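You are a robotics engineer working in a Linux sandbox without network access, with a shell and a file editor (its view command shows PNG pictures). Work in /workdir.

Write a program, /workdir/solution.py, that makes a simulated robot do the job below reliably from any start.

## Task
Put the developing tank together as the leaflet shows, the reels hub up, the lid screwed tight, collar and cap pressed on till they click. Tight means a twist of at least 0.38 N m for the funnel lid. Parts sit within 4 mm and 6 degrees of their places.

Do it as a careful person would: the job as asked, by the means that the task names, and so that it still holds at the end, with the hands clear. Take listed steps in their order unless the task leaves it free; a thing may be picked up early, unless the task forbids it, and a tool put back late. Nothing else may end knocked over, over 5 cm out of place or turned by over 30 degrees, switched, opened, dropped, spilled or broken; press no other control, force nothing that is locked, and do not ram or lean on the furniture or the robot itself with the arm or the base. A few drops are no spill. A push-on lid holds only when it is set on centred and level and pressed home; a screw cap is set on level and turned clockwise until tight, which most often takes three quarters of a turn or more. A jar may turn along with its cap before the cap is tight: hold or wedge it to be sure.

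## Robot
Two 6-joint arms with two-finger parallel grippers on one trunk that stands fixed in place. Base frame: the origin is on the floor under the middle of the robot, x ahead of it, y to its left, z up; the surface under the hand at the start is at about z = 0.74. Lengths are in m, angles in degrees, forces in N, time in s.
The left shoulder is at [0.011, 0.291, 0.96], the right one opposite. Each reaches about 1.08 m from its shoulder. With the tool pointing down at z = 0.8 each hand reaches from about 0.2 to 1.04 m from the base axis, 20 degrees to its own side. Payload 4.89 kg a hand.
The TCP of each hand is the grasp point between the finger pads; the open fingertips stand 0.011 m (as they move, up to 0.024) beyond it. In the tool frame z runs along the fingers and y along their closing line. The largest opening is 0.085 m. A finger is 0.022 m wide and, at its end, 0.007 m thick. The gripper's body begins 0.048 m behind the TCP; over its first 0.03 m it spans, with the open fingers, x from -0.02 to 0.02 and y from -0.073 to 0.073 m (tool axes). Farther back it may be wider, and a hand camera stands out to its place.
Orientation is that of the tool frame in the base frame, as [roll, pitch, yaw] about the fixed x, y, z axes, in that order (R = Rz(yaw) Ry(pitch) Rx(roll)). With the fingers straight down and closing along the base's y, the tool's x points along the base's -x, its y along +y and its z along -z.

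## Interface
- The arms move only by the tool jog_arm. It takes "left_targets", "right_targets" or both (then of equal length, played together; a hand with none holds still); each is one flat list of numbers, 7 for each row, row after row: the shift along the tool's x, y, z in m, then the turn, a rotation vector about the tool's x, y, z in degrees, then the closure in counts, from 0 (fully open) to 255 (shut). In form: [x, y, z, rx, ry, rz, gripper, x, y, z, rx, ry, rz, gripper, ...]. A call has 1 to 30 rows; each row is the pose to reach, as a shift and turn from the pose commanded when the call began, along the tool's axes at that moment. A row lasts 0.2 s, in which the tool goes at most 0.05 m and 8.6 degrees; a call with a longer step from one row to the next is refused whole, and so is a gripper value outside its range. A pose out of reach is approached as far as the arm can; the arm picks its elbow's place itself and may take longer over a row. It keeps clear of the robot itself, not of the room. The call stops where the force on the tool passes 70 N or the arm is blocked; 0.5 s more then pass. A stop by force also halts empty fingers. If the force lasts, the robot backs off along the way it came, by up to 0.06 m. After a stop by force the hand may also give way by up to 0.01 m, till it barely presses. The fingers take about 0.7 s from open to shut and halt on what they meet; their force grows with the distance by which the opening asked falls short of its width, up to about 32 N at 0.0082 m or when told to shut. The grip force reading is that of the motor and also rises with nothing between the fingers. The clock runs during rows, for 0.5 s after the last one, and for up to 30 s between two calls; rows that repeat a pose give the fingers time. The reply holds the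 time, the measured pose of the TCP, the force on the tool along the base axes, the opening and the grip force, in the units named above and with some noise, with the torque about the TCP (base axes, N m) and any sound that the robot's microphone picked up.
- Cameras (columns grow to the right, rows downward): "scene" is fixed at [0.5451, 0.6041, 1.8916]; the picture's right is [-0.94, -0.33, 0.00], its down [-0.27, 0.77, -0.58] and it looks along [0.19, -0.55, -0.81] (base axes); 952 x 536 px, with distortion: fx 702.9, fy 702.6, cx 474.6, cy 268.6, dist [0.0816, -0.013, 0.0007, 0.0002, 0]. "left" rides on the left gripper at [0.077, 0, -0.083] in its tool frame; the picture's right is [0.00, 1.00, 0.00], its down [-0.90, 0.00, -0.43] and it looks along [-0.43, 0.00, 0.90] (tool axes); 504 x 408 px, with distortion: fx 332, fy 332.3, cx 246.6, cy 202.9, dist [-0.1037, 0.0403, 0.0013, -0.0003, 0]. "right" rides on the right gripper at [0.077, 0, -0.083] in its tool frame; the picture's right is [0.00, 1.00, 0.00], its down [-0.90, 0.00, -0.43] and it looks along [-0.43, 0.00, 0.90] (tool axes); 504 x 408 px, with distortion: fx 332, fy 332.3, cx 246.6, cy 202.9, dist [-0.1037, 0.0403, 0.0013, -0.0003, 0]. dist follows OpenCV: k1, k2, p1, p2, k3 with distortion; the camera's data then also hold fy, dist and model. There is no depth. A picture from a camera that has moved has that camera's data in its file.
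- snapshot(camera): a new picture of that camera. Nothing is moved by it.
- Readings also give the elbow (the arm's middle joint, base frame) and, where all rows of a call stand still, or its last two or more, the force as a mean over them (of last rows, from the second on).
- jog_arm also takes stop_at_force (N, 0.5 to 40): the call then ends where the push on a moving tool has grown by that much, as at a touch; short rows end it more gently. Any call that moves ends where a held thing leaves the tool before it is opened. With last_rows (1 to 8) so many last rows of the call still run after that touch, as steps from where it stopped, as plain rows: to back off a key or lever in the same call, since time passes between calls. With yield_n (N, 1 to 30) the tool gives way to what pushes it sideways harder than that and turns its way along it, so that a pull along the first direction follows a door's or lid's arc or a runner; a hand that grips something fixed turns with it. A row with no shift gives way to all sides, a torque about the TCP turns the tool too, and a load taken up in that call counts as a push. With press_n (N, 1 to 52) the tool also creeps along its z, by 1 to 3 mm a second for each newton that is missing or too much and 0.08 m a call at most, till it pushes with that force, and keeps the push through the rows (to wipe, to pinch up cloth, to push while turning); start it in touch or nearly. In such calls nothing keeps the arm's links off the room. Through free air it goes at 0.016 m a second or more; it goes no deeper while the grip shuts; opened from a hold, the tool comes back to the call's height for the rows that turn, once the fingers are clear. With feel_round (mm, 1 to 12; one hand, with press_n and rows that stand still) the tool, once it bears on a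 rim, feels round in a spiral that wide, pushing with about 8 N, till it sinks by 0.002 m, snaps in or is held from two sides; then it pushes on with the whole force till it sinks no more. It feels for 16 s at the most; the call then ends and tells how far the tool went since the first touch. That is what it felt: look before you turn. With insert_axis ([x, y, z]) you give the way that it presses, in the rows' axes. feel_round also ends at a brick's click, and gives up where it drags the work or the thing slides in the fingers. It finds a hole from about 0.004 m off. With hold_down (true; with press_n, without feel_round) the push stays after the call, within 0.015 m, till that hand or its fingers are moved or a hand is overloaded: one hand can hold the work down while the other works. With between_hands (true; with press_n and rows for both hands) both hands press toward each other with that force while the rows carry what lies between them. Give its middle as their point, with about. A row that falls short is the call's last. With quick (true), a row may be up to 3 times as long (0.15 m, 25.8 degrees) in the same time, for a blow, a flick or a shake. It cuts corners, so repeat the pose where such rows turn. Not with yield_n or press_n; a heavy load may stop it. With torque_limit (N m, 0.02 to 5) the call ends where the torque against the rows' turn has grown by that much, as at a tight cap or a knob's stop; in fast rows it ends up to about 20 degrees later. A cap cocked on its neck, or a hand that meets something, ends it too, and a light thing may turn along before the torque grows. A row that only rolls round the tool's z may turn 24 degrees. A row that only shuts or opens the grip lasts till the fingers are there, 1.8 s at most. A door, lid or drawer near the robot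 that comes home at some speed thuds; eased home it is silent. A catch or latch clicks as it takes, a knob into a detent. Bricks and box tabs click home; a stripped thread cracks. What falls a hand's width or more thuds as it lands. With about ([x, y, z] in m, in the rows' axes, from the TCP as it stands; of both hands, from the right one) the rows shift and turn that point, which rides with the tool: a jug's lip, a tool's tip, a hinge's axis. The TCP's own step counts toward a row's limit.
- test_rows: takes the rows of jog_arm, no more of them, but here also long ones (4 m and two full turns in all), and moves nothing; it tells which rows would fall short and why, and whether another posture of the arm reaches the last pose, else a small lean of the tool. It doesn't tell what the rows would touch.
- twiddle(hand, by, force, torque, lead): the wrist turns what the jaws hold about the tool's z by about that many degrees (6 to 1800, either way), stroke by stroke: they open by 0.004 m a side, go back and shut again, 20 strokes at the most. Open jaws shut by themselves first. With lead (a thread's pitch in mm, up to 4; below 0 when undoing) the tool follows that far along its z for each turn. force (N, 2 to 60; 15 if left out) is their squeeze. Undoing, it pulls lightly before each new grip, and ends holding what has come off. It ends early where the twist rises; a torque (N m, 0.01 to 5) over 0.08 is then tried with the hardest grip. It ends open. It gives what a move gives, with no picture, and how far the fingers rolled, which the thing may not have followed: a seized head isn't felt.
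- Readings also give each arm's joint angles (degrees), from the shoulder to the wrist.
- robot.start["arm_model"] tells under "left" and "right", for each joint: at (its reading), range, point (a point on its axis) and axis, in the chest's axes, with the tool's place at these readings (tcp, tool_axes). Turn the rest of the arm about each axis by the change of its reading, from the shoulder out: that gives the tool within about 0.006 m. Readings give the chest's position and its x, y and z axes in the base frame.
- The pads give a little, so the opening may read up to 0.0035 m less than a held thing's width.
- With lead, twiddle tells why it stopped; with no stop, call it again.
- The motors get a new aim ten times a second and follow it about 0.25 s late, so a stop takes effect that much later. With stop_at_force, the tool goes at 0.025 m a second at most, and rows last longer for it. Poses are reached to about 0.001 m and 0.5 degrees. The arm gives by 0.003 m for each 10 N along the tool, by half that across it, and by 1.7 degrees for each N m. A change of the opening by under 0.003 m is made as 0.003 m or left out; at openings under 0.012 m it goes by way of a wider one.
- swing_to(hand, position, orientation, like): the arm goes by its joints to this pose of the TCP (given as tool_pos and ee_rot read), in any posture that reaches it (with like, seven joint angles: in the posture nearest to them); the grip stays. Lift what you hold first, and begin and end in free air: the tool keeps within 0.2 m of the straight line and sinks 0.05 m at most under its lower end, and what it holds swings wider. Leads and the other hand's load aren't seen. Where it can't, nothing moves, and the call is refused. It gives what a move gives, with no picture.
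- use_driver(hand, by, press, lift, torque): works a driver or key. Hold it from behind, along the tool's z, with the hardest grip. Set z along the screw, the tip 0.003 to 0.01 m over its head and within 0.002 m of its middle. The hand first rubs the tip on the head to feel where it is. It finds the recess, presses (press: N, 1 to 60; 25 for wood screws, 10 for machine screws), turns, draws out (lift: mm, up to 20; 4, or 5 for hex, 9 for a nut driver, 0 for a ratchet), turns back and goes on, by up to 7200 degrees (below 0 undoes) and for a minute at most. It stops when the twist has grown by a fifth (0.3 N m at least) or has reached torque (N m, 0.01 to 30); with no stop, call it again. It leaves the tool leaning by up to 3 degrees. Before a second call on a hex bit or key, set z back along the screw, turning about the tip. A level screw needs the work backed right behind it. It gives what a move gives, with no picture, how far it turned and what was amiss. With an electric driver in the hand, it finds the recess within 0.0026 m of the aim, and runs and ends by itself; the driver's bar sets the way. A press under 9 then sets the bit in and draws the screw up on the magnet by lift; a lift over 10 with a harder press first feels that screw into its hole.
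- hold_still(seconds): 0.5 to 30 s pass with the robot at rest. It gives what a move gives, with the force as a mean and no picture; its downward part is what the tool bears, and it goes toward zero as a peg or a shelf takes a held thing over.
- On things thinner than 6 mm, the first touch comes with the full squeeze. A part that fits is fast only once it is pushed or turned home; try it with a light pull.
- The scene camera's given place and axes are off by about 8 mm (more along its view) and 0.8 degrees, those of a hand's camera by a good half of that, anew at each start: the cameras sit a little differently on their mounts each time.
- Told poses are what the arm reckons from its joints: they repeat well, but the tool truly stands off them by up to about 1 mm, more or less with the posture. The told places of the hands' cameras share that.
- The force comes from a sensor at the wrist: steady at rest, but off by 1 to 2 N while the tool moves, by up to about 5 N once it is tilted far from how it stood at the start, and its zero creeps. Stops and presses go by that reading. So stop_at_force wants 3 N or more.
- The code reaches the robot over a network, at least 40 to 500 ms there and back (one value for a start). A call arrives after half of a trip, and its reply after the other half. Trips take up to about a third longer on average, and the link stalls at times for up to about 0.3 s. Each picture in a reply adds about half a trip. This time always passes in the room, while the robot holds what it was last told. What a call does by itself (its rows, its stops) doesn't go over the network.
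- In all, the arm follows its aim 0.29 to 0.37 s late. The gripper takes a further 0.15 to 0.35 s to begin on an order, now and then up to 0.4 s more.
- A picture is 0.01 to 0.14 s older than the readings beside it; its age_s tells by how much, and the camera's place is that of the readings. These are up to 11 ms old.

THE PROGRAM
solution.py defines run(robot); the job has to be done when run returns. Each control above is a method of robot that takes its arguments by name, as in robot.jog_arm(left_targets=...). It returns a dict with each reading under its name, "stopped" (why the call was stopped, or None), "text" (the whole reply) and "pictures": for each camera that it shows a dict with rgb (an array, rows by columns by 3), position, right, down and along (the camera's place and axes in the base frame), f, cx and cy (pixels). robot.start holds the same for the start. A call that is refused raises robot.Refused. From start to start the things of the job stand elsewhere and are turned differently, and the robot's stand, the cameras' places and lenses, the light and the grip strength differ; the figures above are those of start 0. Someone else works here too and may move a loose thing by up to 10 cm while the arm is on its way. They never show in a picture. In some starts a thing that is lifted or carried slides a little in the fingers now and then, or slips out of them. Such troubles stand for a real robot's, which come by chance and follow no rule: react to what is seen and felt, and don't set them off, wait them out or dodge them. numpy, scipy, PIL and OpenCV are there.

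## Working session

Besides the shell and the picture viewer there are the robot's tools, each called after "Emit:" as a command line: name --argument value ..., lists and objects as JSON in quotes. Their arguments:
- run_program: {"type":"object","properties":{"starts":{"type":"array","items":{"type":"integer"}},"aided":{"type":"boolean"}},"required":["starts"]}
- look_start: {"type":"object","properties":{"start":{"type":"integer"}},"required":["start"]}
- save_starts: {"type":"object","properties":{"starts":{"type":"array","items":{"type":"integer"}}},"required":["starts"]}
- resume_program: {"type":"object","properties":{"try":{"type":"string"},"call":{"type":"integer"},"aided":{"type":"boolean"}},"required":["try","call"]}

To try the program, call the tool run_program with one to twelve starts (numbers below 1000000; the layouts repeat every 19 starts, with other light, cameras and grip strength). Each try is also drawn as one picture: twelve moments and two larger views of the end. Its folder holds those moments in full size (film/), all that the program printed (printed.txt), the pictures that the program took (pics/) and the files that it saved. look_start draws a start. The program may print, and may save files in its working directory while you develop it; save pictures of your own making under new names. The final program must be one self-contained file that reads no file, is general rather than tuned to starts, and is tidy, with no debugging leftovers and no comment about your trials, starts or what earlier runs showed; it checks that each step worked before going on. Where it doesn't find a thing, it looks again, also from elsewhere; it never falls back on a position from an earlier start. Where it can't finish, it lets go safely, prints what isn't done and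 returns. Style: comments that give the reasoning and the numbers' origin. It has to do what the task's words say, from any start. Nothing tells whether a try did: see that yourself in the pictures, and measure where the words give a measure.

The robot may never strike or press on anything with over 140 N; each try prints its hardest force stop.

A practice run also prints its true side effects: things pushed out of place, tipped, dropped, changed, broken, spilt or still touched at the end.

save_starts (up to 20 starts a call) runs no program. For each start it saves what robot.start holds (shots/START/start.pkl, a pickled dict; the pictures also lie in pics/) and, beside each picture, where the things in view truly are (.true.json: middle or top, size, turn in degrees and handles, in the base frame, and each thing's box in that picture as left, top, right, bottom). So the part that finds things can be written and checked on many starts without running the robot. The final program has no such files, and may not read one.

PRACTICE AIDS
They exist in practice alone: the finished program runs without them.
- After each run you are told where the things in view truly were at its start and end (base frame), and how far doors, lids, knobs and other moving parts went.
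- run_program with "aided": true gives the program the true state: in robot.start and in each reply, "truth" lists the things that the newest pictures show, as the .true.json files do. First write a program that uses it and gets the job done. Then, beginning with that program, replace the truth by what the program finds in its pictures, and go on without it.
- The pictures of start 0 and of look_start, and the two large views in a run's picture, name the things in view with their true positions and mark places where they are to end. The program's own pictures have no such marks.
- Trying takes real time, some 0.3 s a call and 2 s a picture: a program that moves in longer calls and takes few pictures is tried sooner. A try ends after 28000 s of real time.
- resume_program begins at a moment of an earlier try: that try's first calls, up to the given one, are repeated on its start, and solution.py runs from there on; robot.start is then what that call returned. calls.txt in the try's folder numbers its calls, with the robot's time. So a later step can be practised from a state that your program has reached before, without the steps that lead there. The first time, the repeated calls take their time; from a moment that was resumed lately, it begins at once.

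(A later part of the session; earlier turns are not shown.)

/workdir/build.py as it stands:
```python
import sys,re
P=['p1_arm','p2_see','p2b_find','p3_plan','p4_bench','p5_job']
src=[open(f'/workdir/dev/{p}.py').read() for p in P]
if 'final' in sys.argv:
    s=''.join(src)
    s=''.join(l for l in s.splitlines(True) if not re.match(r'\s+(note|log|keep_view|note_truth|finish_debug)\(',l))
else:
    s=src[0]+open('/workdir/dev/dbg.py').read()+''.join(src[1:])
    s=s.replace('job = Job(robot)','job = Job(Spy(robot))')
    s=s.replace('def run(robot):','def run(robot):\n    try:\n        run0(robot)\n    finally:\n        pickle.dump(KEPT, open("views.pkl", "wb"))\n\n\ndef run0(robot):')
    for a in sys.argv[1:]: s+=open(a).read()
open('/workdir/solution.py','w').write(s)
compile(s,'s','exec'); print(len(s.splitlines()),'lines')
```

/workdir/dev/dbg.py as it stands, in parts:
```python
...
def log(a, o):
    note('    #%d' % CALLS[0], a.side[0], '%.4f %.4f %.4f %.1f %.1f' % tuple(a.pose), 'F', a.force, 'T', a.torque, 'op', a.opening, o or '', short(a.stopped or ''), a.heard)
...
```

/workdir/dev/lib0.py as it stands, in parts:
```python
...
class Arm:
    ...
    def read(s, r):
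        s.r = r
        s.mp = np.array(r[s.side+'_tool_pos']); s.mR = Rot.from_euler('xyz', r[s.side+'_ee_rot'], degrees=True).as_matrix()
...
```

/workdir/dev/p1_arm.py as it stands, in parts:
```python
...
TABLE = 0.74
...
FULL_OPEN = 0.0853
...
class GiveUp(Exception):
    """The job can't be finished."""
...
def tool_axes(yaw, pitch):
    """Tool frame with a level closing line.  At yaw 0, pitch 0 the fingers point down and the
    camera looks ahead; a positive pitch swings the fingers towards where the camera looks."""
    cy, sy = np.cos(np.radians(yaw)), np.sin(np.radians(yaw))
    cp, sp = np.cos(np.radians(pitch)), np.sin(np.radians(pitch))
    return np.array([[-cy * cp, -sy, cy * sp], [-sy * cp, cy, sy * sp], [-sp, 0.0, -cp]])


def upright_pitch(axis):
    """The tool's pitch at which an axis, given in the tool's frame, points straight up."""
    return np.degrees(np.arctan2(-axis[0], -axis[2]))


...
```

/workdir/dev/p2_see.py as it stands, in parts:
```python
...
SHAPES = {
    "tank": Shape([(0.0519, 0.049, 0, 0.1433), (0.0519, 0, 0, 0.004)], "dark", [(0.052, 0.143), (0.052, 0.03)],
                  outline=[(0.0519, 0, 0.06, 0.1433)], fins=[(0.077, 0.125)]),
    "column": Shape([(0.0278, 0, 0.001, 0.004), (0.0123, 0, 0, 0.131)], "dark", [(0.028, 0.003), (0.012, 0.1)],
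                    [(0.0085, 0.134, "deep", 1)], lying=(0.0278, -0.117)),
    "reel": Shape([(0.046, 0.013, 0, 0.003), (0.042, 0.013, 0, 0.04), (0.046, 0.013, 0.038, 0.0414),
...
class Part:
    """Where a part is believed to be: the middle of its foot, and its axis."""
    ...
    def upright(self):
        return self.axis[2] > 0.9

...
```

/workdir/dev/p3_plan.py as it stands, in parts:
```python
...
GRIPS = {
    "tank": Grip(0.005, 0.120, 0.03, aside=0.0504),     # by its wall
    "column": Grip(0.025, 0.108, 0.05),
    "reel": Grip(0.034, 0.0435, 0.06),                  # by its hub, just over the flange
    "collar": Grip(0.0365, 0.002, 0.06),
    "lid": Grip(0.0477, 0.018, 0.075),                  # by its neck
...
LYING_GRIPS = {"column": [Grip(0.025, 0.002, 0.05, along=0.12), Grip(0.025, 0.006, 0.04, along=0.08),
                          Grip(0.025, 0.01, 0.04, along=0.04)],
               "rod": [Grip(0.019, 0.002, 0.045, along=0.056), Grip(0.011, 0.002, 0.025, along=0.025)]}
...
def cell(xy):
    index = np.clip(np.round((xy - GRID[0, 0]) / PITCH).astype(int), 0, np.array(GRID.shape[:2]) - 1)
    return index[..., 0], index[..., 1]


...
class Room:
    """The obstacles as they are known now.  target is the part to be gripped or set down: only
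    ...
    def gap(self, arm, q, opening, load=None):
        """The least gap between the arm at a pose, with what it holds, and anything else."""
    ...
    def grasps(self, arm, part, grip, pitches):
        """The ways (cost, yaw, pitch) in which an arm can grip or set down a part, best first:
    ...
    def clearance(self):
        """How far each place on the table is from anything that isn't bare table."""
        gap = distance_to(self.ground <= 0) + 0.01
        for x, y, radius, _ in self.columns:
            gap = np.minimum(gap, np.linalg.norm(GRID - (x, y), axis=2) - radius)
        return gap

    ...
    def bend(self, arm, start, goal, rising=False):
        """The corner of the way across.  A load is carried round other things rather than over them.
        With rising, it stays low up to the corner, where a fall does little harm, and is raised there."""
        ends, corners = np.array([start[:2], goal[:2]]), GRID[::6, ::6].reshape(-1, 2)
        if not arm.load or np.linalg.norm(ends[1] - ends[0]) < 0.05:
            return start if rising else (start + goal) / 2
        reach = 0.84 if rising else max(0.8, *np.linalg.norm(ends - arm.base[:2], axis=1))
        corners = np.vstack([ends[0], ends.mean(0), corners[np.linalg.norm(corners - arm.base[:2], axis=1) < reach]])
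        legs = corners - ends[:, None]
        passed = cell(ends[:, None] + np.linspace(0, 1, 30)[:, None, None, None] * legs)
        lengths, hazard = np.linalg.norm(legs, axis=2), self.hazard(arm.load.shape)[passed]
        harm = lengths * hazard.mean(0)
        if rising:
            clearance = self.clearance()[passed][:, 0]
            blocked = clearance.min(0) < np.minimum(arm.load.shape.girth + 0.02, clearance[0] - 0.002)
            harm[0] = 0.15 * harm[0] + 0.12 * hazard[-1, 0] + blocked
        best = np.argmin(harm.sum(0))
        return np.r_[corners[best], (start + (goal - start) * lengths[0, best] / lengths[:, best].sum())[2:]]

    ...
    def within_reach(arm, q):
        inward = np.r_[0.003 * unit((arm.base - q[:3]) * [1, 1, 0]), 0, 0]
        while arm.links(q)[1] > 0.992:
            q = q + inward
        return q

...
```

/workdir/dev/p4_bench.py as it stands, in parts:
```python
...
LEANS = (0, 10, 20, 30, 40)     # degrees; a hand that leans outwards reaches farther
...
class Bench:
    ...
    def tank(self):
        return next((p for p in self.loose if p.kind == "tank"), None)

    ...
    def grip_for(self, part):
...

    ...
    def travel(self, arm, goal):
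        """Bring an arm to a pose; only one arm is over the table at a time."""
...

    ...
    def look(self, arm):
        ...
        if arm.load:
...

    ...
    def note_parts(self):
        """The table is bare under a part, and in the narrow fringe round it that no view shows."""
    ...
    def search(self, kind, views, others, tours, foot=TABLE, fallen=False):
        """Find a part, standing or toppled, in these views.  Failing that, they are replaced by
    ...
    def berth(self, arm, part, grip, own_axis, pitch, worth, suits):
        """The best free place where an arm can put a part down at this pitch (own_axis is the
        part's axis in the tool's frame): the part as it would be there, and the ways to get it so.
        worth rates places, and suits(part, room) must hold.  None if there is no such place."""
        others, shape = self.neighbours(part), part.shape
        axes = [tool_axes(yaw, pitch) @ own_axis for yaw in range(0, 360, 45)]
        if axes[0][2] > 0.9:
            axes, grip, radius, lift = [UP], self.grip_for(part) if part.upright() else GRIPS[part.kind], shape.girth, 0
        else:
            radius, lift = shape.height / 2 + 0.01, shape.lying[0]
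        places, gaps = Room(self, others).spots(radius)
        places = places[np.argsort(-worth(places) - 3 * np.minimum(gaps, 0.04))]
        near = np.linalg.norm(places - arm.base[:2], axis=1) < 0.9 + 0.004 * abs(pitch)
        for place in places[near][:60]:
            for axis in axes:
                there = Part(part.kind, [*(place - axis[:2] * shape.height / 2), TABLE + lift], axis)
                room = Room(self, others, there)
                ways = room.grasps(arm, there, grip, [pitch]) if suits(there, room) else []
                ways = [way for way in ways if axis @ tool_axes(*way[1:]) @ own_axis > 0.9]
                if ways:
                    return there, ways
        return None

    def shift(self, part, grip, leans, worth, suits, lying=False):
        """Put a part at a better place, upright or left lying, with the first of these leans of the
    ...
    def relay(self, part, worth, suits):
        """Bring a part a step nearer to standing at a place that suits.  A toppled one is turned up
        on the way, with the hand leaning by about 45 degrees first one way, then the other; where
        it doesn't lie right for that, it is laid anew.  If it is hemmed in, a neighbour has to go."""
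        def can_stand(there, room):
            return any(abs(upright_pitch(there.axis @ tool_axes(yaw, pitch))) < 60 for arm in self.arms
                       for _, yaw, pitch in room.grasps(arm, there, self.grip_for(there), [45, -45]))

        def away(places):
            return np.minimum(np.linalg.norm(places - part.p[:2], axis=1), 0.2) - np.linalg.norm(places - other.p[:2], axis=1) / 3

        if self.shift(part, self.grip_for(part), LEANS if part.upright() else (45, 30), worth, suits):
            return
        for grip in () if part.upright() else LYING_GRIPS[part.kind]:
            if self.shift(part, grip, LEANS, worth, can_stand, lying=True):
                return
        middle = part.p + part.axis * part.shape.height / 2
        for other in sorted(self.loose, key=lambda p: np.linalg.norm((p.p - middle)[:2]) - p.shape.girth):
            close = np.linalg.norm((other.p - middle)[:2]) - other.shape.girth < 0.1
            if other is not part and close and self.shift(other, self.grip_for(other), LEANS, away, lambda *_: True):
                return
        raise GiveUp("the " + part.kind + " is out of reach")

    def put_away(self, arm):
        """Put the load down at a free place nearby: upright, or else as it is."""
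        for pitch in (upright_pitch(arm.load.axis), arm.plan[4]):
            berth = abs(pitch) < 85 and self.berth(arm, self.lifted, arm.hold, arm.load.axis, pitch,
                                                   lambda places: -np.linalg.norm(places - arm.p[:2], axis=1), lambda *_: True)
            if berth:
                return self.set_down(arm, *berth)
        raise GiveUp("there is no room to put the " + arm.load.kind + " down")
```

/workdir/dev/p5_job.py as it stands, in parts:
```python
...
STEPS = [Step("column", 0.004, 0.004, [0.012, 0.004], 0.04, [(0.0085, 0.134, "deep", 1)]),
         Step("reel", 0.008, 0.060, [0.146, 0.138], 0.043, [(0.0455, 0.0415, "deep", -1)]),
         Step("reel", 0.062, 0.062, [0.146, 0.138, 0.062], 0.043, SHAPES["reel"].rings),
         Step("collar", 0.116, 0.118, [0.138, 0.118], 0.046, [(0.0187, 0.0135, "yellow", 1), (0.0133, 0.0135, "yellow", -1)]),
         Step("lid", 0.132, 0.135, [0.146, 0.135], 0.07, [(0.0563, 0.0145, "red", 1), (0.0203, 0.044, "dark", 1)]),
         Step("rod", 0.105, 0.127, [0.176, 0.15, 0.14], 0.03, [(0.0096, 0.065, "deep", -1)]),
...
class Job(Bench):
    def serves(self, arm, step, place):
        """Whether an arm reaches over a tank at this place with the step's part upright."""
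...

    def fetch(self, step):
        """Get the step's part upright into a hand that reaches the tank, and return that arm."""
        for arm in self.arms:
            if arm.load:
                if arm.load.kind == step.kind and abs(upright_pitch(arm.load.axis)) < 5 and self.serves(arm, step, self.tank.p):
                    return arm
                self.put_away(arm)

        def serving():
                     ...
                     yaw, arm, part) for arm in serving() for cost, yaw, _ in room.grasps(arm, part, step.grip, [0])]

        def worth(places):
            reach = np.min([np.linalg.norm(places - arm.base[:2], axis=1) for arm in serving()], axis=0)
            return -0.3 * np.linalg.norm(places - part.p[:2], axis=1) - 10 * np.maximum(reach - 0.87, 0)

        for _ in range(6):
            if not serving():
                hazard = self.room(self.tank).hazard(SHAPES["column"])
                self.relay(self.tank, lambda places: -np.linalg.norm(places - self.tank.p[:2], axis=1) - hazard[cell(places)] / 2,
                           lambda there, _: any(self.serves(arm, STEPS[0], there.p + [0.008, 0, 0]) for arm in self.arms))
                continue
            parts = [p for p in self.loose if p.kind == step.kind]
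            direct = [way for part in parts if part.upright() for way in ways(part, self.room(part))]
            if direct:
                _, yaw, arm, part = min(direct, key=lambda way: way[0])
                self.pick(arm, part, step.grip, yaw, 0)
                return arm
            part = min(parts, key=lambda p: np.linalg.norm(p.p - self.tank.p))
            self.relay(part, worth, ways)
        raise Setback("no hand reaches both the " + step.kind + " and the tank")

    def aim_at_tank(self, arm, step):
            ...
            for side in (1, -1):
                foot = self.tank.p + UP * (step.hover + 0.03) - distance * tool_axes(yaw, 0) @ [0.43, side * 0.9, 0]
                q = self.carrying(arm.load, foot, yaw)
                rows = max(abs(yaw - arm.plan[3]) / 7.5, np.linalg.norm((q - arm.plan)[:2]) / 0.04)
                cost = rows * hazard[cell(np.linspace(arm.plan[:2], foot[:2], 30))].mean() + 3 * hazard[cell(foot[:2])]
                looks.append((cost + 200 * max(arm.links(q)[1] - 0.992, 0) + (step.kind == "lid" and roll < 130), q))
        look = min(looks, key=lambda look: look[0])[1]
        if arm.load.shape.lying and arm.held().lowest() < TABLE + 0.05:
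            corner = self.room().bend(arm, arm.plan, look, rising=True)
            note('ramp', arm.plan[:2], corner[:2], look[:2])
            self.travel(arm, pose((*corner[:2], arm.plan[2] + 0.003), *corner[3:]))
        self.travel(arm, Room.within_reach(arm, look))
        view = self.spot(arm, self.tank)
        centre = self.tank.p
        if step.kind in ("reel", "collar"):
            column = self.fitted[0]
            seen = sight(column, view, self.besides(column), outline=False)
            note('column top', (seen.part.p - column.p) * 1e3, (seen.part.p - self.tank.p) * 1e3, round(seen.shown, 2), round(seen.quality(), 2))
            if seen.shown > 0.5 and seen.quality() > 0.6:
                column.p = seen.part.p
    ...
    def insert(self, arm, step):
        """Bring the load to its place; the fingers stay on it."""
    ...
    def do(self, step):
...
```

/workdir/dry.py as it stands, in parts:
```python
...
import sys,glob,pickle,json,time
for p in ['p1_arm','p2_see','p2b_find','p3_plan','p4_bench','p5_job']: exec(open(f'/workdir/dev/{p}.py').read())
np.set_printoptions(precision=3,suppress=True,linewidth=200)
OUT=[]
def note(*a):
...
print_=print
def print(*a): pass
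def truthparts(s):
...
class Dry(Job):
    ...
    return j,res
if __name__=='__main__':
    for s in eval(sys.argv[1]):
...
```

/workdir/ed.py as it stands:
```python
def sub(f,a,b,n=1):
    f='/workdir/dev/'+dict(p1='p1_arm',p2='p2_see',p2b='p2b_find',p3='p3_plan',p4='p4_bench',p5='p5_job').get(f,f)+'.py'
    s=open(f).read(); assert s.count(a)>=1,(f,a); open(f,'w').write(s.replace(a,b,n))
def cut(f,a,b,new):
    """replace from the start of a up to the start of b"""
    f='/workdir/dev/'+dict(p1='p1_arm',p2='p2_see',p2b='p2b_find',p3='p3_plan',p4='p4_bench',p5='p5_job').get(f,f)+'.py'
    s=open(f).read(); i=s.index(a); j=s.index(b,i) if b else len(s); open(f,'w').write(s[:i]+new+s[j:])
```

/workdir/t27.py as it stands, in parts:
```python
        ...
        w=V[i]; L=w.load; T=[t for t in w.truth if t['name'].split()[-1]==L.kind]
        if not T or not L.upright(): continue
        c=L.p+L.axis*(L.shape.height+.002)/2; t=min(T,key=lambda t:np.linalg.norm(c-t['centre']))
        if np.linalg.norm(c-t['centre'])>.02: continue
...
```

```bash
cd /workdir; cat > /tmp/e.py <<'EOF'
import sys; sys.path.insert(0,'/workdir')
from ed import *
cut('p4','        places = places[np.argsort(-worth(places)','        return None\n\n    def shift','''        rating = worth(places) + 3 * np.minimum(gaps, 0.04)
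        rating[np.linalg.norm(places - arm.base[:2], axis=1) > 0.9 + 0.004 * abs(pitch)] = -np.inf
        for tried in range(70):
            if not np.isfinite(rating).any():
                break
            place = places[rating.argmax()]
            # The longer the search takes, the more widely it spreads.
            rating[np.linalg.norm(places - place, axis=1) < 0.001 + 0.0008 * tried] = -np.inf
            for axis in axes:
                there = Part(part.kind, [*(place - axis[:2] * shape.height / 2), TABLE + lift], axis)
                room = Room(self, others, there)
                ways = room.grasps(arm, there, grip, [pitch]) if suits(there, room) else []
                ways = [way for way in ways if axis @ tool_axes(*way[1:]) @ own_axis > 0.9]
                if ways:
                    return there, ways
''')
cut('p4','        it doesn\'t lie right for that','    def put_away','''        it doesn't lie right for that, it is laid anew.  False if no hand gets at it."""
        def can_stand(there, room):
            return any(abs(upright_pitch(there.axis @ tool_axes(yaw, pitch))) < 60 for arm in self.arms
                       for _, yaw, pitch in room.grasps(arm, there, self.grip_for(there), [45, -45]))

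        if part.upright():
            return self.shift(part, self.grip_for(part), LEANS, worth, suits)
        return (self.shift(part, self.grip_for(part), (45, 30), worth, suits)
                or any(self.shift(part, grip, LEANS, worth, can_stand, lying=True) for grip in LYING_GRIPS[part.kind]))

''')
sub('p5','''    def fetch(self, step):''','''    def workable(self, tank, *_):
        """Whether every step could be done with the tank standing so, with 8 mm to spare."""
        return any(self.serves(arm, STEPS[0], tank.p + [0.008, 0, 0]) for arm in self.arms)

    def near(self, part):
        """A rating of places for a part: close to where it is and, for the tank, round which parts are
        held high, away from the table's edge."""
        hazard = self.room(part).hazard(SHAPES["column"]) * (part is self.tank)
        return lambda places: -np.linalg.norm(places - part.p[:2], axis=1) - hazard[cell(places)] / 2

    def make_room(self, part):
        """Take the grasp of a hemmed-in part that the fewest others stand in the way of, and move one
        of these aside; the tank only if need be."""
        def blocks(other, arm, grip, yaw, pitch):
            room = Room(self, [other, *self.fitted] if other is self.tank else [other], part)
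            return min(room.gap(arm, q(part, yaw, pitch), grip.opening) for q in (grip.pose, grip.hover)) < needed

        options, grips = [], [self.grip_for(part)] if part.upright() else LYING_GRIPS[part.kind]
        for arm in self.arms:
            for grip in grips:
                for cost, yaw, pitch in Room(self, [], part).grasps(arm, part, grip, {*LEANS, *-np.array(LEANS)}):
                    way, needed = (arm, grip, yaw, pitch), 0.004
                    blockers = [other for other in self.loose if other is not part and blocks(other, *way)]
                    options += [(cost + len(blockers) + (self.tank in blockers) / 2, other, way) for other in blockers]
        tried, needed = [], 0.012
        for _, other, way in sorted(options, key=lambda option: option[0]):
            if tried.count(other) < 2:
                tried.append(other)
                if self.relay(other, self.near(other), lambda there, _: not blocks(there, *way) and (other is not self.tank or self.workable(there))):
                    return
        raise GiveUp("the " + part.kind + " is out of reach")

    def fetch(self, step):''')
cut('p5','                hazard = self.room(self.tank).hazard','                continue\n','''                if not self.relay(self.tank, self.near(self.tank), self.workable):
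                    self.make_room(self.tank)
''')
sub('p5','''            self.relay(part, worth, ways)
''','''            if not self.relay(part, worth, ways):
                self.make_room(part)
''')
EOF
python3 /tmp/e.py; python3 dry.py "[1,4,17,12,14]" 2>&1 | sed -e 's/ 0.74 *\]/]/g' -e 's/  */ /g' | cut -c1-250
```

```text
1 ok rows 271 2s tank right 0 0 0 [ 0.824 -0.06 ]|column right 0 10 10 [ 0.896 -0.192 ]|reel left 0 0 0 [0.716 0.144]|collar left -90 0 0 [0.776 0.072]
4 ok rows 309 8s tank left 0 0 0 [ 0.8 -0.012 ]|column left 0 0 0 [0.716 0.132]|reel left 0 10 10 [0.896 0.18 ]|collar right -90 -40 -40 [0.848 0.12 ]
17 ok rows 312 4s tank left 0 0 0 [0.884 0.252]|tank left 0 0 0 [0.872 0.324]|reel left -180 -40 -40 [ 0.788 -0.036 ]|tank left 0 0 0 [0.848 0.228]|collar left 0 10 10 [0.92 0.36]|cap right 0 10 10 [0.824 0.012]
12 ok rows 276 2s tank right 30 0 0 [ 0.848 -0.12 ]|column left 0 10 10 [ 0.74 -0.012 ]|reel left 0 0 0 [0.716 0.144]
14 ok rows 286 3s tank right 45 0 0 [0.74 0.168]|collar left -30 10 10 [0.896 0.192]|lid right 0 0 0 [ 0.776 -0.072 ]|rod right 0 0 0 [ 0.752 -0.096 ]
```

```bash
cd /workdir; cat > t29.py <<'EOF'
exec(open('dry.py').read().split("if __name__")[0])
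j=Dry(17); part=[p for p in j.loose if p.kind=='reel' and p.p[0]>1][0]; j.place(j.tank,[.884,.252,.74]); grip=GRIPS['reel']
for arm in j.arms:
    for cost,yaw,pitch in Room(j,[],part).grasps(arm,part,grip,{*LEANS,*-np.array(LEANS)}):
        g={o.kind:round(min(Room(j,[o],part).gap(arm,q(part,yaw,pitch),grip.opening) for q in (grip.pose,grip.hover))*1e3) for o in j.loose if o is not part}
        print_(arm.side,round(cost,2),yaw,pitch,{k:v for k,v in g.items() if v<8})
print_(j.arms[0].offset,j.arms[0].wrist,j.arms[0].hand,j.arms[0].upper,j.arms[0].fore)
EOF
python3 t29.py
```

```text
left 0.05 0 40 {'tank': -9}
left 0.06 -15 40 {'tank': -14}
left 0.07 -30 40 {'tank': -12}
left 0.07 -45 40 {'tank': -25}
left 0.12 135 -40 {'tank': -2}
left 0.13 150 -40 {'tank': -12}
left 0.14 -180 -40 {'tank': -9}
0.13397966 0.09995446083344649 0.2420878 0.42502258867782505 0.39203943678896597
```

```bash
cd /workdir; cat > mc.py <<'EOF'
exec(open('dry.py').read().split("if __name__")[0])
L=[truthparts(s) for s in range(19)]
box={k:np.array([p.p[:2] for l in L for p in l if p.kind==k]) for k in SHAPES}
if len(sys.argv)<2:
    for k,v in box.items(): print_(k,v.min(0),v.max(0))
    print_(sorted(round(np.linalg.norm(a.p-b.p)-a.shape.girth-b.shape.girth,3) for l in L for i,a in enumerate(l) for b in l[:i])[:12]); sys.exit()
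def layout(j,rng):
    old=j.loose
    while True:
        j.loose=[]
        for p in sorted(old,key=lambda p:-p.shape.girth):
            gap=j.room().clearance()
            for _ in range(300):
                xy=box[p.kind][rng.integers(len(box[p.kind]))]+rng.normal(0,.05,2)
                if (xy>box[p.kind].min(0)-.01).all() and (xy<box[p.kind].max(0)+.01).all() and gap[cell(xy)]>p.shape.girth+.022 and min(np.linalg.norm(xy-a.base[:2]) for a in j.arms)<1.08: break
            else: break
            j.loose.append(Part(p.kind,[*xy,TABLE]))
        if len(j.loose)==8: j.note_parts(); return
def case(seed,mode):
    rng=np.random.default_rng(seed); OUT.clear(); j=Dry(seed%19,rng=rng,someone=int(rng.integers(1,11)))
    if mode=='new': layout(j,rng)
    j.first=[(p.kind,p.p[:2].round(3).tolist()) for p in j.loose]
    try:
        for st in STEPS: j.do(st)
        res='ok'
    except (GiveUp,Setback) as e: res='FAIL '+str(e)
    return j,res
if __name__=='__main__':
    bad=0;rel=[]
    for seed in eval(sys.argv[2]):
        t=time.time(); j,res=case(seed,sys.argv[1]); n=sum(o.startswith('relay') for o in OUT); rel.append(n)
        if res!='ok' or n>7 or len(OUT)-n>2: print_(seed,res,'%.0fs'%(time.time()-t),'|'.join(o.replace('relay ','') for o in OUT[-6:]),[(p.kind,p.p[:2]) for p in j.loose if p.kind=='tank' or p.kind in res],flush=True)
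    print_('relays',np.bincount(rel))
EOF
python3 mc.py; (timeout 560 python3 mc.py old "range(120)" > /tmp/a.txt 2>&1 &); timeout 560 python3 mc.py new "range(100)" > /tmp/b.txt 2>&1; sleep 5; for f in /tmp/a.txt /tmp/b.txt; do echo; sed -e 's/ 0.74 *\]/]/g' -e 's/  */ /g' -e 's/array//g' $f | cut -c1-330; done
```

```text
tank [ 0.679 -0.211] [0.923 0.239]
column [ 0.666 -0.181] [1.025 0.447]
reel [ 0.687 -0.059] [1.088 0.488]
collar [ 0.661 -0.282] [1.011 0.411]
lid [ 0.791 -0.359] [0.973 0.072]
rod [ 0.661 -0.401] [0.95  0.062]
cap [ 0.663 -0.434] [1.056 0.195]
[np.float64(0.018), np.float64(0.021), np.float64(0.026), np.float64(0.03), np.float64(0.033), np.float64(0.034), np.float64(0.038), np.float64(0.039), np.float64(0.045), np.float64(0.045), np.float64(0.046), np.float64(0.046)]


4 FAIL the rod could not be fitted 5s SETBACK no free way for the arm|SETBACK no free way for the arm|SETBACK no free way for the arm|SETBACK no free way for the arm|SETBACK no free way for the arm|SETBACK no free way for the arm [('tank', ([0.779, 0.069]))]
relays [ 1 7 15 19 21 27 7 3]
```

```bash
cd /workdir; sleep 20; cat /tmp/a.txt; cat > t30.py <<'EOF'
import sys; a=sys.argv; sys.argv=['x','new']
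exec(open('mc.py').read().split("if __name__=='__main__':\n    bad")[0])
r0=Room.route
def route(s,arm,goal):
    p=r0(s,arm,goal)
    if p is None and not hasattr(Room,'said'):
        Room.said=1; op=max(arm.opening, FULL_OPEN * (1 - arm.closure / 255)); print_('NOROUTE',arm.side,arm.plan,goal,arm.load and arm.load.kind,[s.gap(arm,q,op,arm.load) for q in (arm.plan,goal)],s.bend(arm,arm.plan,goal))
    return p
Room.route=route
j,res=case(int(a[2]),a[1]); print_(res,j.first,*OUT[:8],sep='\n')
EOF
python3 t30.py new 4
```

```text
relays [ 6 10 14 37 31 11  9  2]
NOROUTE left [ 0.708 -0.028  0.836 45.     0.   ] [ 0.752 -0.036  0.839  8.066  0.   ] rod [np.float64(0.021314486145349792), np.float64(-0.00767013627288537)] [ 0.73  -0.032  0.838 26.533  0.   ]
FAIL the rod could not be fitted
[('tank', [0.779, 0.069]), ('lid', [0.818, -0.184]), ('reel', [0.942, 0.405]), ('reel', [0.878, 0.242]), ('cap', [0.715, -0.117]), ('column', [0.985, 0.039]), ('collar', [0.737, -0.289]), ('rod', [0.925, -0.279])]
relay column left 15 30 30 [0.764 0.216 0.74 ]
relay rod right 0 0 0 [ 0.776 -0.06   0.74 ]
moved rod [ 0.708 -0.028  0.74 ]
SETBACK moved
SETBACK no free way for the arm
SETBACK no free way for the arm
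SETBACK no free way for the arm
SETBACK no free way for the arm
```

```bash
cd /workdir; cat > /tmp/e.py <<'EOF'
import sys; sys.path.insert(0,'/workdir')
from ed import *
cut('p5','            corner = self.room().bend(arm, arm.plan, look, rising=True)','        self.travel(arm, Room.within_reach(arm, look))','''            room = self.room()
            corner = room.bend(arm, arm.plan, look, rising=True)
            corner[2] = arm.plan[2] + 0.003
            note('ramp', arm.plan[:2], corner[:2], look[:2])
            if room.gap(arm, corner, arm.opening, arm.load) > 0.012:
                self.travel(arm, corner)
''')
sub('p3','            return start if rising else (start + goal) / 2','            return start.copy() if rising else (start + goal) / 2')
EOF
python3 /tmp/e.py; python3 t30.py new 4 | head -1; cat > slips.py <<'EOF'
import glob,re,sys
for d in sorted(glob.glob(f'runs/{sys.argv[1]}_start*')):
    L=[l for l in open(d+'/log.txt') if not l.startswith('    view')]
    for i,l in enumerate(L):
        if 'SETBACK' in l and 'slipped' in l:
            a=L[i-1].split(); nxt=next((x for x in L[i+1:] if x.startswith(('refound','   clarity','STEP','SETBACK'))),'')
            mv=next((x for x in L[i+1:i+9] if 'MOVED '+l.split()[2] in x),'')
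            print(d[5:],l.split()[2],' '.join(a[2:5]),re.search(r'row \d+',L[i-1]) and re.search(r'row \d+',L[i-1]).group(),'saf' if 'stop_at' in L[i-1] else '','->',mv.split(' from')[0].split(' ',4)[-1].strip()[:40],nxt.strip()[:14])
EOF
python3 slips.py "02[456]"
```

```text
ok
024_start24 rod 0.7391 -0.0649 1.0344 row 18  -> [0.664, -0.134, 0.749] tilt 85 refound rod [-
024_start25 column 0.7337 -0.1154 0.9137 row 5 saf ->  clarity column
024_start25 rod 0.7869 -0.1940 1.0342 row 12  -> [0.795, -0.184, 0.749] tilt 85 
024_start28 column 0.7467 0.1152 1.0608 row 10  -> [0.408, 0.016, 0.02] tilt 97 
024_start29 reel 0.8991 0.2382 0.9126 row 3  ->  refound reel [
024_start29 lid 0.7949 0.2768 0.9688 None  -> [0.834, 0.118, 0.762] tilt 0 clarity lid 0.
025_start25 collar 0.7356 0.0882 0.9526 row 7  ->  refound collar
025_start25 rod 0.7525 -0.2750 0.8696 row 5  -> [0.686, -0.317, 0.749] tilt 85 refound rod [-
026_start34 column 0.7608 0.1700 1.0303 row 4  ->  clarity column
026_start36 lid 0.8440 0.1294 0.9692 row 8  -> [0.87, 0.087, 0.762] tilt 0 refound lid [ 
026_start36 cap 0.8214 0.0120 0.7905 None  -> [0.82, 0.002, 0.748] tilt 0 refound cap [-
026_start38 collar 0.7154 0.0279 0.8897 row 4  ->  refound collar
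026_start38 cap 0.6949 -0.0639 0.9433 row 5  -> [0.701, -0.039, 0.748] tilt 0 refound cap [ 
026_start39 column 0.7727 -0.3608 1.0617 row 12  -> [-0.287, 0.005, 0.02] tilt 97 
026_start40 tank 0.8481 0.5643 0.9114 row 3  -> [0.851, 0.509, 0.813] tilt 0 refound tank [
026_start40 lid 0.7887 0.2523 0.8066 row 15  -> [0.79, 0.252, 0.762] tilt 0 refound lid [0
026_start40 cap 0.8182 0.4239 0.9822 row 23  -> [0.826, 0.403, 0.748] tilt 0 clarity cap 0.
026_start42 lid 0.8210 0.2621 0.9689 row 13  -> [0.806, 0.234, 0.762] tilt 0 clarity lid 0.
026_start42 cap 0.8473 0.2038 0.9815 row 15  -> [0.834, 0.166, 0.748] tilt 0 refound cap [-
```

```bash
cd /workdir; for d in runs/01[1-5]_* runs/02[456]_*; do [ -f $d/log.txt ] && awk -v d=${d#runs/} '/^STEP/{s=$2} /^relay/{s=s" relay-"$2} /SETBACK.*slipped/{sl=NR} /^refound/{ if (NR-sl>25 || !sl) print d, "step", s, $0}' $d/log.txt; done | sed -e 's/  */ /g' | cut -c1-110
```

```text
015_start0 step lid relay-lid refound tank [13.78 5.83 0. ] ERR [-0.42 -0.04 -0.35] tilt 0
015_start0 step lid relay-lid refound tank [-10.06 6.82 0. ] ERR [-0.73 0.24 -0.35] tilt 0
024_start19 step reel relay-reel refound reel [ 57.31 -42.61 0. ] [0. 0. 1.] ERR [ 0. -0.57 0.5 ] tilt 0
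024_start24 step rod refound rod [-44.12 -80.52 5.4 ] [-0.94 0.33 0.09] ERR [-0.33 -0.27 -0.62] tilt 85
024_start24 step rod relay-rod refound rod [ 0.54 -0.01 0. ] [-0.94 0.33 0.09] ERR [ 0.21 -0.3 -0.62] tilt 85
024_start25 step reel relay-reel refound reel [14.74 61.18 0. ] [0. 0. 1.] ERR [0.8 0.31 0.5 ] tilt 0
024_start26 step rod refound rod [-0.02 0.12 0. ] [0. 0. 1.] ERR [0.23 0.53 0.25] tilt 0
024_start27 step lid refound tank [-0.01 -0.44 0. ] [0. 0. 1.] ERR [-0.21 0.99 -0.35] tilt 0
024_start29 step column relay-tank refound tank [-29.98 63.29 0. ] [0. 0. 1.] ERR [ 0.23 -0.81 -0.35] tilt 0
024_start29 step reel refound tank [-0.28 -1.29 0. ] [0. 0. 1.] ERR [ 0. -1.2 -0.35] tilt 0
024_start30 step lid relay-lid refound tank [-0.34 1.65 0. ] [0. 0. 1.] ERR [ 0.45 1.27 -0.35] tilt 0
024_start32 step collar refound collar [-66.84 -48.17 0. ] [0. 0. 1.] ERR [ 0.24 -1.28 1.2 ] tilt 0
025_start27 step reel refound reel [-78.64 -42.18 0. ] [0. 0. 1.] ERR [0.3 1.11 0.5 ] tilt 0
025_start28 step reel refound tank [-53.28 14.19 0. ] [0. 0. 1.] ERR [-0.18 -0.39 -0.35] tilt 0
026_start28 step lid relay-lid refound lid [ 79.03 -10.47 0. ] [0. 0. 1.] ERR [0.9 0.43 0.85] tilt 0
026_start38 step reel relay-reel refound reel [-12.61 71.58 0. ] [0. 0. 1.] ERR [-0.11 -0.02 0.5 ] tilt 0
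026_start42 step lid relay-lid refound lid [ -88.58 -113.2 -132. ] [0. 0. 1.] ERR [0.41 1.26 0.85] tilt 0
026_start42 step cap relay-cap refound cap [ 92.94 -20.01 0. ] [0. 0. 1.] ERR [-0.33 -0.72 -0.65] tilt 0
```

```bash
cd /workdir; python3 build.py
```

```text
1601 lines
```

Emit:
run_program --starts '[34,37,39,36,44,45,46,47,48,49,50,51]' --aided true

```text
start 34: the program ran to its end; ended at 361 s after 183 calls; force stops 0; side effects: none; picture: runs/028_start34/film.png
truly, at the start (base frame, m): developing tank middle [0.76, 0.169, 0.813], turned -148.0 degrees; centre column middle [0.696, 0.447, 0.807], turned 49.0 degrees; film reel middle [1.088, 0.304, 0.767], turned -55.0 degrees; film reel middle [0.936, 0.178, 0.767], turned -119.0 degrees; stirring rod middle [0.847, -0.241, 0.773], turned -12.0 degrees; reel collar middle [0.956, 0.337, 0.746], turned -105.0 degrees; funnel lid middle [0.794, -0.043, 0.762], turned -116.0 degrees; tank cap middle [0.666, -0.099, 0.748], turned 104.0 degrees; rod holder middle [0.77, -0.24, 0.755], turned -90.0 degrees
truly, at the end (base frame, m): developing tank middle [0.764, 0.169, 0.813], turned -145.0 degrees; funnel lid middle [0.764, 0.169, 0.894], turned 5.0 degrees; tank cap middle [0.764, 0.169, 0.912], turned 89.0 degrees
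Trying again: the reel wasn't gripped well
Trying again: the reel wasn't seen where it had been
Trying again: the rod slipped out of the fingers
The tank is put together.

start 37: the program ran to its end; ended at 466 s after 235 calls; force stops 0; side effects: none; picture: runs/028_start37/film.png
truly, at the start (base frame, m): developing tank middle [0.861, 0.069, 0.813], turned -60.0 degrees; centre column middle [1.025, 0.068, 0.807], turned -19.0 degrees; film reel middle [0.903, 0.319, 0.767], turned 143.0 degrees; film reel middle [0.723, 0.249, 0.767], turned 35.0 degrees; stirring rod middle [0.908, -0.284, 0.773], turned 48.0 degrees; reel collar middle [0.724, -0.102, 0.746], turned 48.0 degrees; funnel lid middle [0.881, -0.159, 0.762], turned 34.0 degrees; tank cap middle [1.056, -0.07, 0.748], turned -118.0 degrees; rod holder middle [0.82, -0.29, 0.755], turned -90.0 degrees
truly, at the end (base frame, m): developing tank middle [0.788, 0.076, 0.813], turned -56.0 degrees; stirring rod middle [0.788, 0.077, 0.878], turned 22.0 degrees; funnel lid middle [0.788, 0.076, 0.894], turned 157.0 degrees; tank cap middle [0.788, 0.076, 0.912], turned -110.0 degrees
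Trying again: the tank wasn't seen where it had been
Trying again: the collar slipped out of the fingers
Trying again: the tank wasn't seen where it had been
Trying again: the cap slipped out of the fingers
The tank is put together.

start 39: the program ran to its end; ended at 534 s after 260 calls; force stops 0; side effects: none; picture: runs/028_start39/film.png
truly, at the start (base frame, m): developing tank middle [0.838, -0.061, 0.813], turned -96.0 degrees; centre column middle [0.955, -0.182, 0.807], turned -33.0 degrees; film reel middle [0.84, 0.273, 0.767], turned 119.0 degrees; film reel middle [0.772, 0.122, 0.767], turned 178.0 degrees; stirring rod middle [0.806, -0.2, 0.773], turned 69.0 degrees; reel collar middle [0.899, 0.065, 0.746], turned -171.0 degrees; funnel lid middle [0.875, -0.36, 0.762], turned -4.0 degrees; tank cap middle [0.663, -0.101, 0.748], turned 129.0 degrees; rod holder middle [0.77, -0.39, 0.755], turned -90.0 degrees
truly, at the end (base frame, m): developing tank middle [0.828, -0.057, 0.813], turned -95.0 degrees; centre column middle [0.828, -0.056, 0.811], turned -38.0 degrees; stirring rod middle [0.828, -0.055, 0.878], turned 17.0 degrees; reel collar middle [0.828, -0.056, 0.863], turned -86.0 degrees; funnel lid middle [0.828, -0.057, 0.894], turned -42.0 degrees; tank cap middle [0.828, -0.057, 0.912], turned 80.0 degrees; rod holder middle [0.77, -0.39, 0.755], turned -90.0 degrees
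Trying again: the reel slipped out of the fingers
Trying again: the reel slipped out of the fingers
Trying again: the rod slipped out of the fingers
Trying again: the rod slipped out of the fingers
The tank is put together.

start 36: the program ran to its end; ended at 418 s after 214 calls; force stops 0; side effects: none; picture: runs/028_start36/film.png
truly, at the start (base frame, m): developing tank middle [0.921, 0.238, 0.813], turned 153.0 degrees; centre column middle [0.735, 0.026, 0.807], turned 168.0 degrees; film reel middle [0.717, 0.171, 0.767], turned -56.0 degrees; film reel middle [1.033, 0.057, 0.767], turned -91.0 degrees; stirring rod middle [0.69, -0.164, 0.773], turned -32.0 degrees; reel collar middle [1.009, 0.358, 0.746], turned 15.0 degrees; funnel lid middle [0.881, 0.072, 0.762], turned -6.0 degrees; tank cap middle [0.903, -0.041, 0.748], turned -92.0 degrees; rod holder middle [0.82, -0.29, 0.755], turned -90.0 degrees
truly, at the end (base frame, m): developing tank middle [0.852, 0.239, 0.813], turned 155.0 degrees; funnel lid middle [0.852, 0.239, 0.894], turned 102.0 degrees; tank cap middle [0.852, 0.239, 0.912], turned -115.0 degrees
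Trying again: the column slipped out of the fingers
Trying again: the collar slipped out of the fingers
The tank is put together.

start 44: the program ran to its end; ended at 366 s after 163 calls; force stops 0; side effects: none; picture: runs/028_start44/film.png
truly, at the start (base frame, m): developing tank middle [0.733, -0.117, 0.813], turned 173.0 degrees; centre column middle [0.891, 0.158, 0.807], turned 56.0 degrees; film reel middle [0.952, -0.059, 0.767], turned -112.0 degrees; film reel middle [0.867, 0.316, 0.767], turned 64.0 degrees; stirring rod middle [0.661, -0.337, 0.773], turned 3.0 degrees; reel collar middle [0.738, 0.135, 0.746], turned 46.0 degrees; funnel lid middle [0.888, -0.265, 0.762], turned 9.0 degrees; tank cap middle [0.694, -0.236, 0.748], turned 83.0 degrees; rod holder middle [0.77, -0.34, 0.755], turned -90.0 degrees
truly, at the end (base frame, m): developing tank middle [0.733, -0.117, 0.813], turned 173.0 degrees; centre column middle [0.734, -0.117, 0.811], turned 50.0 degrees; film reel middle [0.734, -0.117, 0.829], turned -118.0 degrees; stirring rod middle [0.661, -0.337, 0.773], turned 3.0 degrees; reel collar middle [0.86, 0.017, 0.758], turned 124.0 degrees; funnel lid middle [0.888, -0.265, 0.762], turned 9.0 degrees; tank cap middle [0.694, -0.236, 0.748], turned 83.0 degrees
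Trying again: the collar slipped out of the fingers
Stopped, because the collar can't be found. Not fitted: collar, lid, rod, cap

start 45: the program ran to its end; ended at 429 s after 193 calls; force stops 0; side effects: none; picture: runs/028_start45/film.png
truly, at the start (base frame, m): developing tank middle [0.679, -0.053, 0.813], turned -73.0 degrees; centre column middle [0.889, -0.056, 0.807], turned -77.0 degrees; film reel middle [0.86, 0.196, 0.767], turned 106.0 degrees; film reel middle [0.729, 0.305, 0.767], turned -19.0 degrees; stirring rod middle [0.784, -0.217, 0.773], turned -66.0 degrees; reel collar middle [0.911, 0.351, 0.746], turned -97.0 degrees; funnel lid middle [0.92, -0.258, 0.762], turned -66.0 degrees; tank cap middle [0.859, 0.063, 0.748], turned 16.0 degrees; rod holder middle [0.776, -0.257, 0.755], turned -93.0 degrees
truly, at the end (base frame, m): developing tank middle [0.684, -0.052, 0.813], turned -73.0 degrees; funnel lid middle [0.684, -0.052, 0.894], turned -55.0 degrees; tank cap middle [0.684, -0.052, 0.912], turned 14.0 degrees
Trying again: the rod wasn't seen where it had been
The tank is put together.

start 46: the program ran to its end; ended at 415 s after 193 calls; force stops 0; side effects: none; picture: runs/028_start46/film.png
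truly, at the start (base frame, m): developing tank middle [0.709, -0.057, 0.813], turned -87.0 degrees; centre column middle [0.912, 0.2, 0.807], turned 88.0 degrees; film reel middle [0.859, 0.402, 0.767], turned -164.0 degrees; film reel middle [0.871, 0.075, 0.767], turned 89.0 degrees; stirring rod middle [0.824, -0.223, 0.773], turned -169.0 degrees; reel collar middle [0.803, 0.297, 0.746], turned -38.0 degrees; funnel lid middle [0.912, -0.124, 0.762], turned 15.0 degrees; tank cap middle [0.665, 0.133, 0.748], turned -72.0 degrees; rod holder middle [0.77, -0.29, 0.755], turned -90.0 degrees
truly, at the end (base frame, m): developing tank middle [0.713, -0.056, 0.813], turned -86.0 degrees; centre column middle [0.715, -0.056, 0.811], turned 103.0 degrees; film reel middle [0.715, -0.056, 0.829], turned 152.0 degrees; film reel middle [0.715, -0.056, 0.775], turned 72.0 degrees; stirring rod middle [0.713, -0.057, 0.878], turned -157.0 degrees; reel collar middle [0.715, -0.056, 0.863], turned -8.0 degrees; funnel lid middle [0.713, -0.056, 0.894], turned -137.0 degrees; tank cap middle [0.713, -0.056, 0.912], turned -43.0 degrees
Trying again: the tank wasn't seen where it had been
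Trying again: the tank wasn't seen where it had been
The tank is put together.

start 47: the program ran to its end; ended at 315 s after 159 calls; force stops 0; side effects: none; picture: runs/028_start47/film.png
truly, at the start (base frame, m): developing tank middle [0.878, 0.212, 0.813], turned 13.0 degrees; centre column middle [0.666, 0.131, 0.807], turned 142.0 degrees; film reel middle [0.896, 0.488, 0.767], turned -24.0 degrees; film reel middle [0.726, 0.481, 0.767], turned -144.0 degrees; stirring rod middle [0.805, 0.062, 0.773], turned 82.0 degrees; reel collar middle [0.908, 0.378, 0.746], turned 97.0 degrees; funnel lid middle [0.885, -0.078, 0.762], turned 91.0 degrees; tank cap middle [0.719, 0.016, 0.748], turned 168.0 degrees; rod holder middle [0.77, -0.19, 0.755], turned -90.0 degrees
truly, at the end (base frame, m): developing tank middle [0.882, 0.212, 0.813], turned 15.0 degrees; funnel lid middle [0.882, 0.212, 0.894], turned -145.0 degrees; tank cap middle [0.882, 0.212, 0.912], turned 129.0 degrees
Trying again: the collar wasn't seen where it had been
The tank is put together.

start 48: the program ran to its end; ended at 399 s after 181 calls; force stops 0; side effects: none; picture: runs/028_start48/film.png
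truly, at the start (base frame, m): developing tank middle [0.855, 0.073, 0.813], turned -143.0 degrees; centre column middle [0.685, 0.014, 0.807], turned 13.0 degrees; film reel middle [0.899, 0.239, 0.767], turned -9.0 degrees; film reel middle [0.772, 0.338, 0.767], turned -77.0 degrees; stirring rod middle [0.95, -0.265, 0.773], turned 171.0 degrees; reel collar middle [0.772, -0.074, 0.746], turned 25.0 degrees; funnel lid middle [0.842, -0.193, 0.762], turned 6.0 degrees; tank cap middle [0.706, -0.167, 0.748], turned 57.0 degrees; rod holder middle [0.77, -0.34, 0.755], turned -90.0 degrees
truly, at the end (base frame, m): developing tank middle [0.795, 0.145, 0.813], turned -141.0 degrees; funnel lid middle [0.795, 0.145, 0.894], turned 123.0 degrees; tank cap middle [0.795, 0.145, 0.912], turned 11.0 degrees
Trying again: the tank wasn't seen where it had been
The tank is put together.

start 49: the program ran to its end; ended at 694 s after 300 calls; force stops 0; side effects: none; picture: runs/028_start49/film.png
truly, at the start (base frame, m): developing tank middle [0.798, 0.106, 0.813], turned 113.0 degrees; centre column middle [0.668, 0.019, 0.807], turned -152.0 degrees; film reel middle [0.986, 0.437, 0.767], turned -167.0 degrees; film reel middle [0.775, 0.371, 0.767], turned -94.0 degrees; stirring rod middle [0.907, -0.281, 0.773], turned 159.0 degrees; reel collar middle [0.661, -0.089, 0.746], turned 44.0 degrees; funnel lid middle [0.873, -0.158, 0.762], turned 73.0 degrees; tank cap middle [0.698, -0.196, 0.748], turned 163.0 degrees; rod holder middle [0.77, -0.29, 0.755], turned -90.0 degrees
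truly, at the end (base frame, m): developing tank middle [0.802, 0.106, 0.813], turned 114.0 degrees; stirring rod middle [0.803, 0.106, 0.878], turned 118.0 degrees; funnel lid middle [0.802, 0.106, 0.894], turned -165.0 degrees; tank cap middle [0.922, 0.192, 0.748], turned -161.0 degrees
Trying again: the lid slipped out of the fingers
Trying again: the cap slipped out of the fingers
Trying again: the cap caught on the way in
Trying again: the cap caught on the way in
Trying again: the cap caught on the way in
Trying again: the cap caught on the way in
Trying again: the cap has to be gripped anew
Trying again: the cap wasn't seen where it had been
Trying again: the cap caught on the way in
Trying again: the cap caught on the way in
Trying again: the cap caught on the way in
Trying again: the cap caught on the way in
Trying again: the cap has to be gripped anew
Trying again: the cap wasn't seen where it had been
Trying again: the cap has to be gripped anew
Trying again: the cap wasn't seen where it had been
Trying again: the cap has to be gripped anew
Stopped, because the cap could not be fitted. Not fitted: cap

start 50: the program ran to its end; ended at 516 s after 210 calls; force stops 0; side effects: none; picture: runs/028_start50/film.png
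truly, at the start (base frame, m): developing tank middle [0.897, -0.117, 0.813], turned 19.0 degrees; centre column middle [0.908, 0.066, 0.807], turned 50.0 degrees; film reel middle [0.901, 0.336, 0.767], turned 144.0 degrees; film reel middle [0.703, 0.097, 0.767], turned 137.0 degrees; stirring rod middle [0.86, -0.4, 0.773], turned 45.0 degrees; reel collar middle [0.827, 0.008, 0.746], turned -20.0 degrees; funnel lid middle [0.855, -0.278, 0.762], turned -75.0 degrees; tank cap middle [0.713, -0.147, 0.748], turned -32.0 degrees
truly, at the end (base frame, m): developing tank middle [0.85, -0.12, 0.813], turned 23.0 degrees; film reel middle [0.85, -0.121, 0.829], turned -131.0 degrees; reel collar middle [0.851, -0.121, 0.863], turned 65.0 degrees; funnel lid middle [0.85, -0.12, 0.894], turned 49.0 degrees; tank cap middle [0.85, -0.12, 0.912], turned -71.0 degrees
Trying again: the reel wasn't gripped well
Trying again: the reel wasn't seen where it had been
Trying again: the tank wasn't seen where it had been
The tank is put together.

start 51: the program ran to its end; ended at 380 s after 190 calls; force stops 0; side effects: none; picture: runs/028_start51/film.png
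truly, at the start (base frame, m): developing tank middle [0.923, 0.195, 0.813], turned -170.0 degrees; centre column middle [0.778, 0.138, 0.807], turned 78.0 degrees; film reel middle [0.877, 0.422, 0.767], turned -136.0 degrees; film reel middle [0.705, 0.378, 0.767], turned 151.0 degrees; stirring rod middle [0.83, -0.367, 0.773], turned 21.0 degrees; reel collar middle [0.76, -0.019, 0.746], turned -44.0 degrees; funnel lid middle [0.907, 0.015, 0.762], turned -149.0 degrees; tank cap middle [0.836, -0.185, 0.748], turned -119.0 degrees; rod holder middle [0.77, -0.29, 0.755], turned -90.0 degrees
truly, at the end (base frame, m): developing tank middle [0.888, 0.227, 0.813], turned -168.0 degrees; funnel lid middle [0.888, 0.227, 0.894], turned -39.0 degrees; tank cap middle [0.888, 0.227, 0.912], turned -173.0 degrees
The tank is put together.
```

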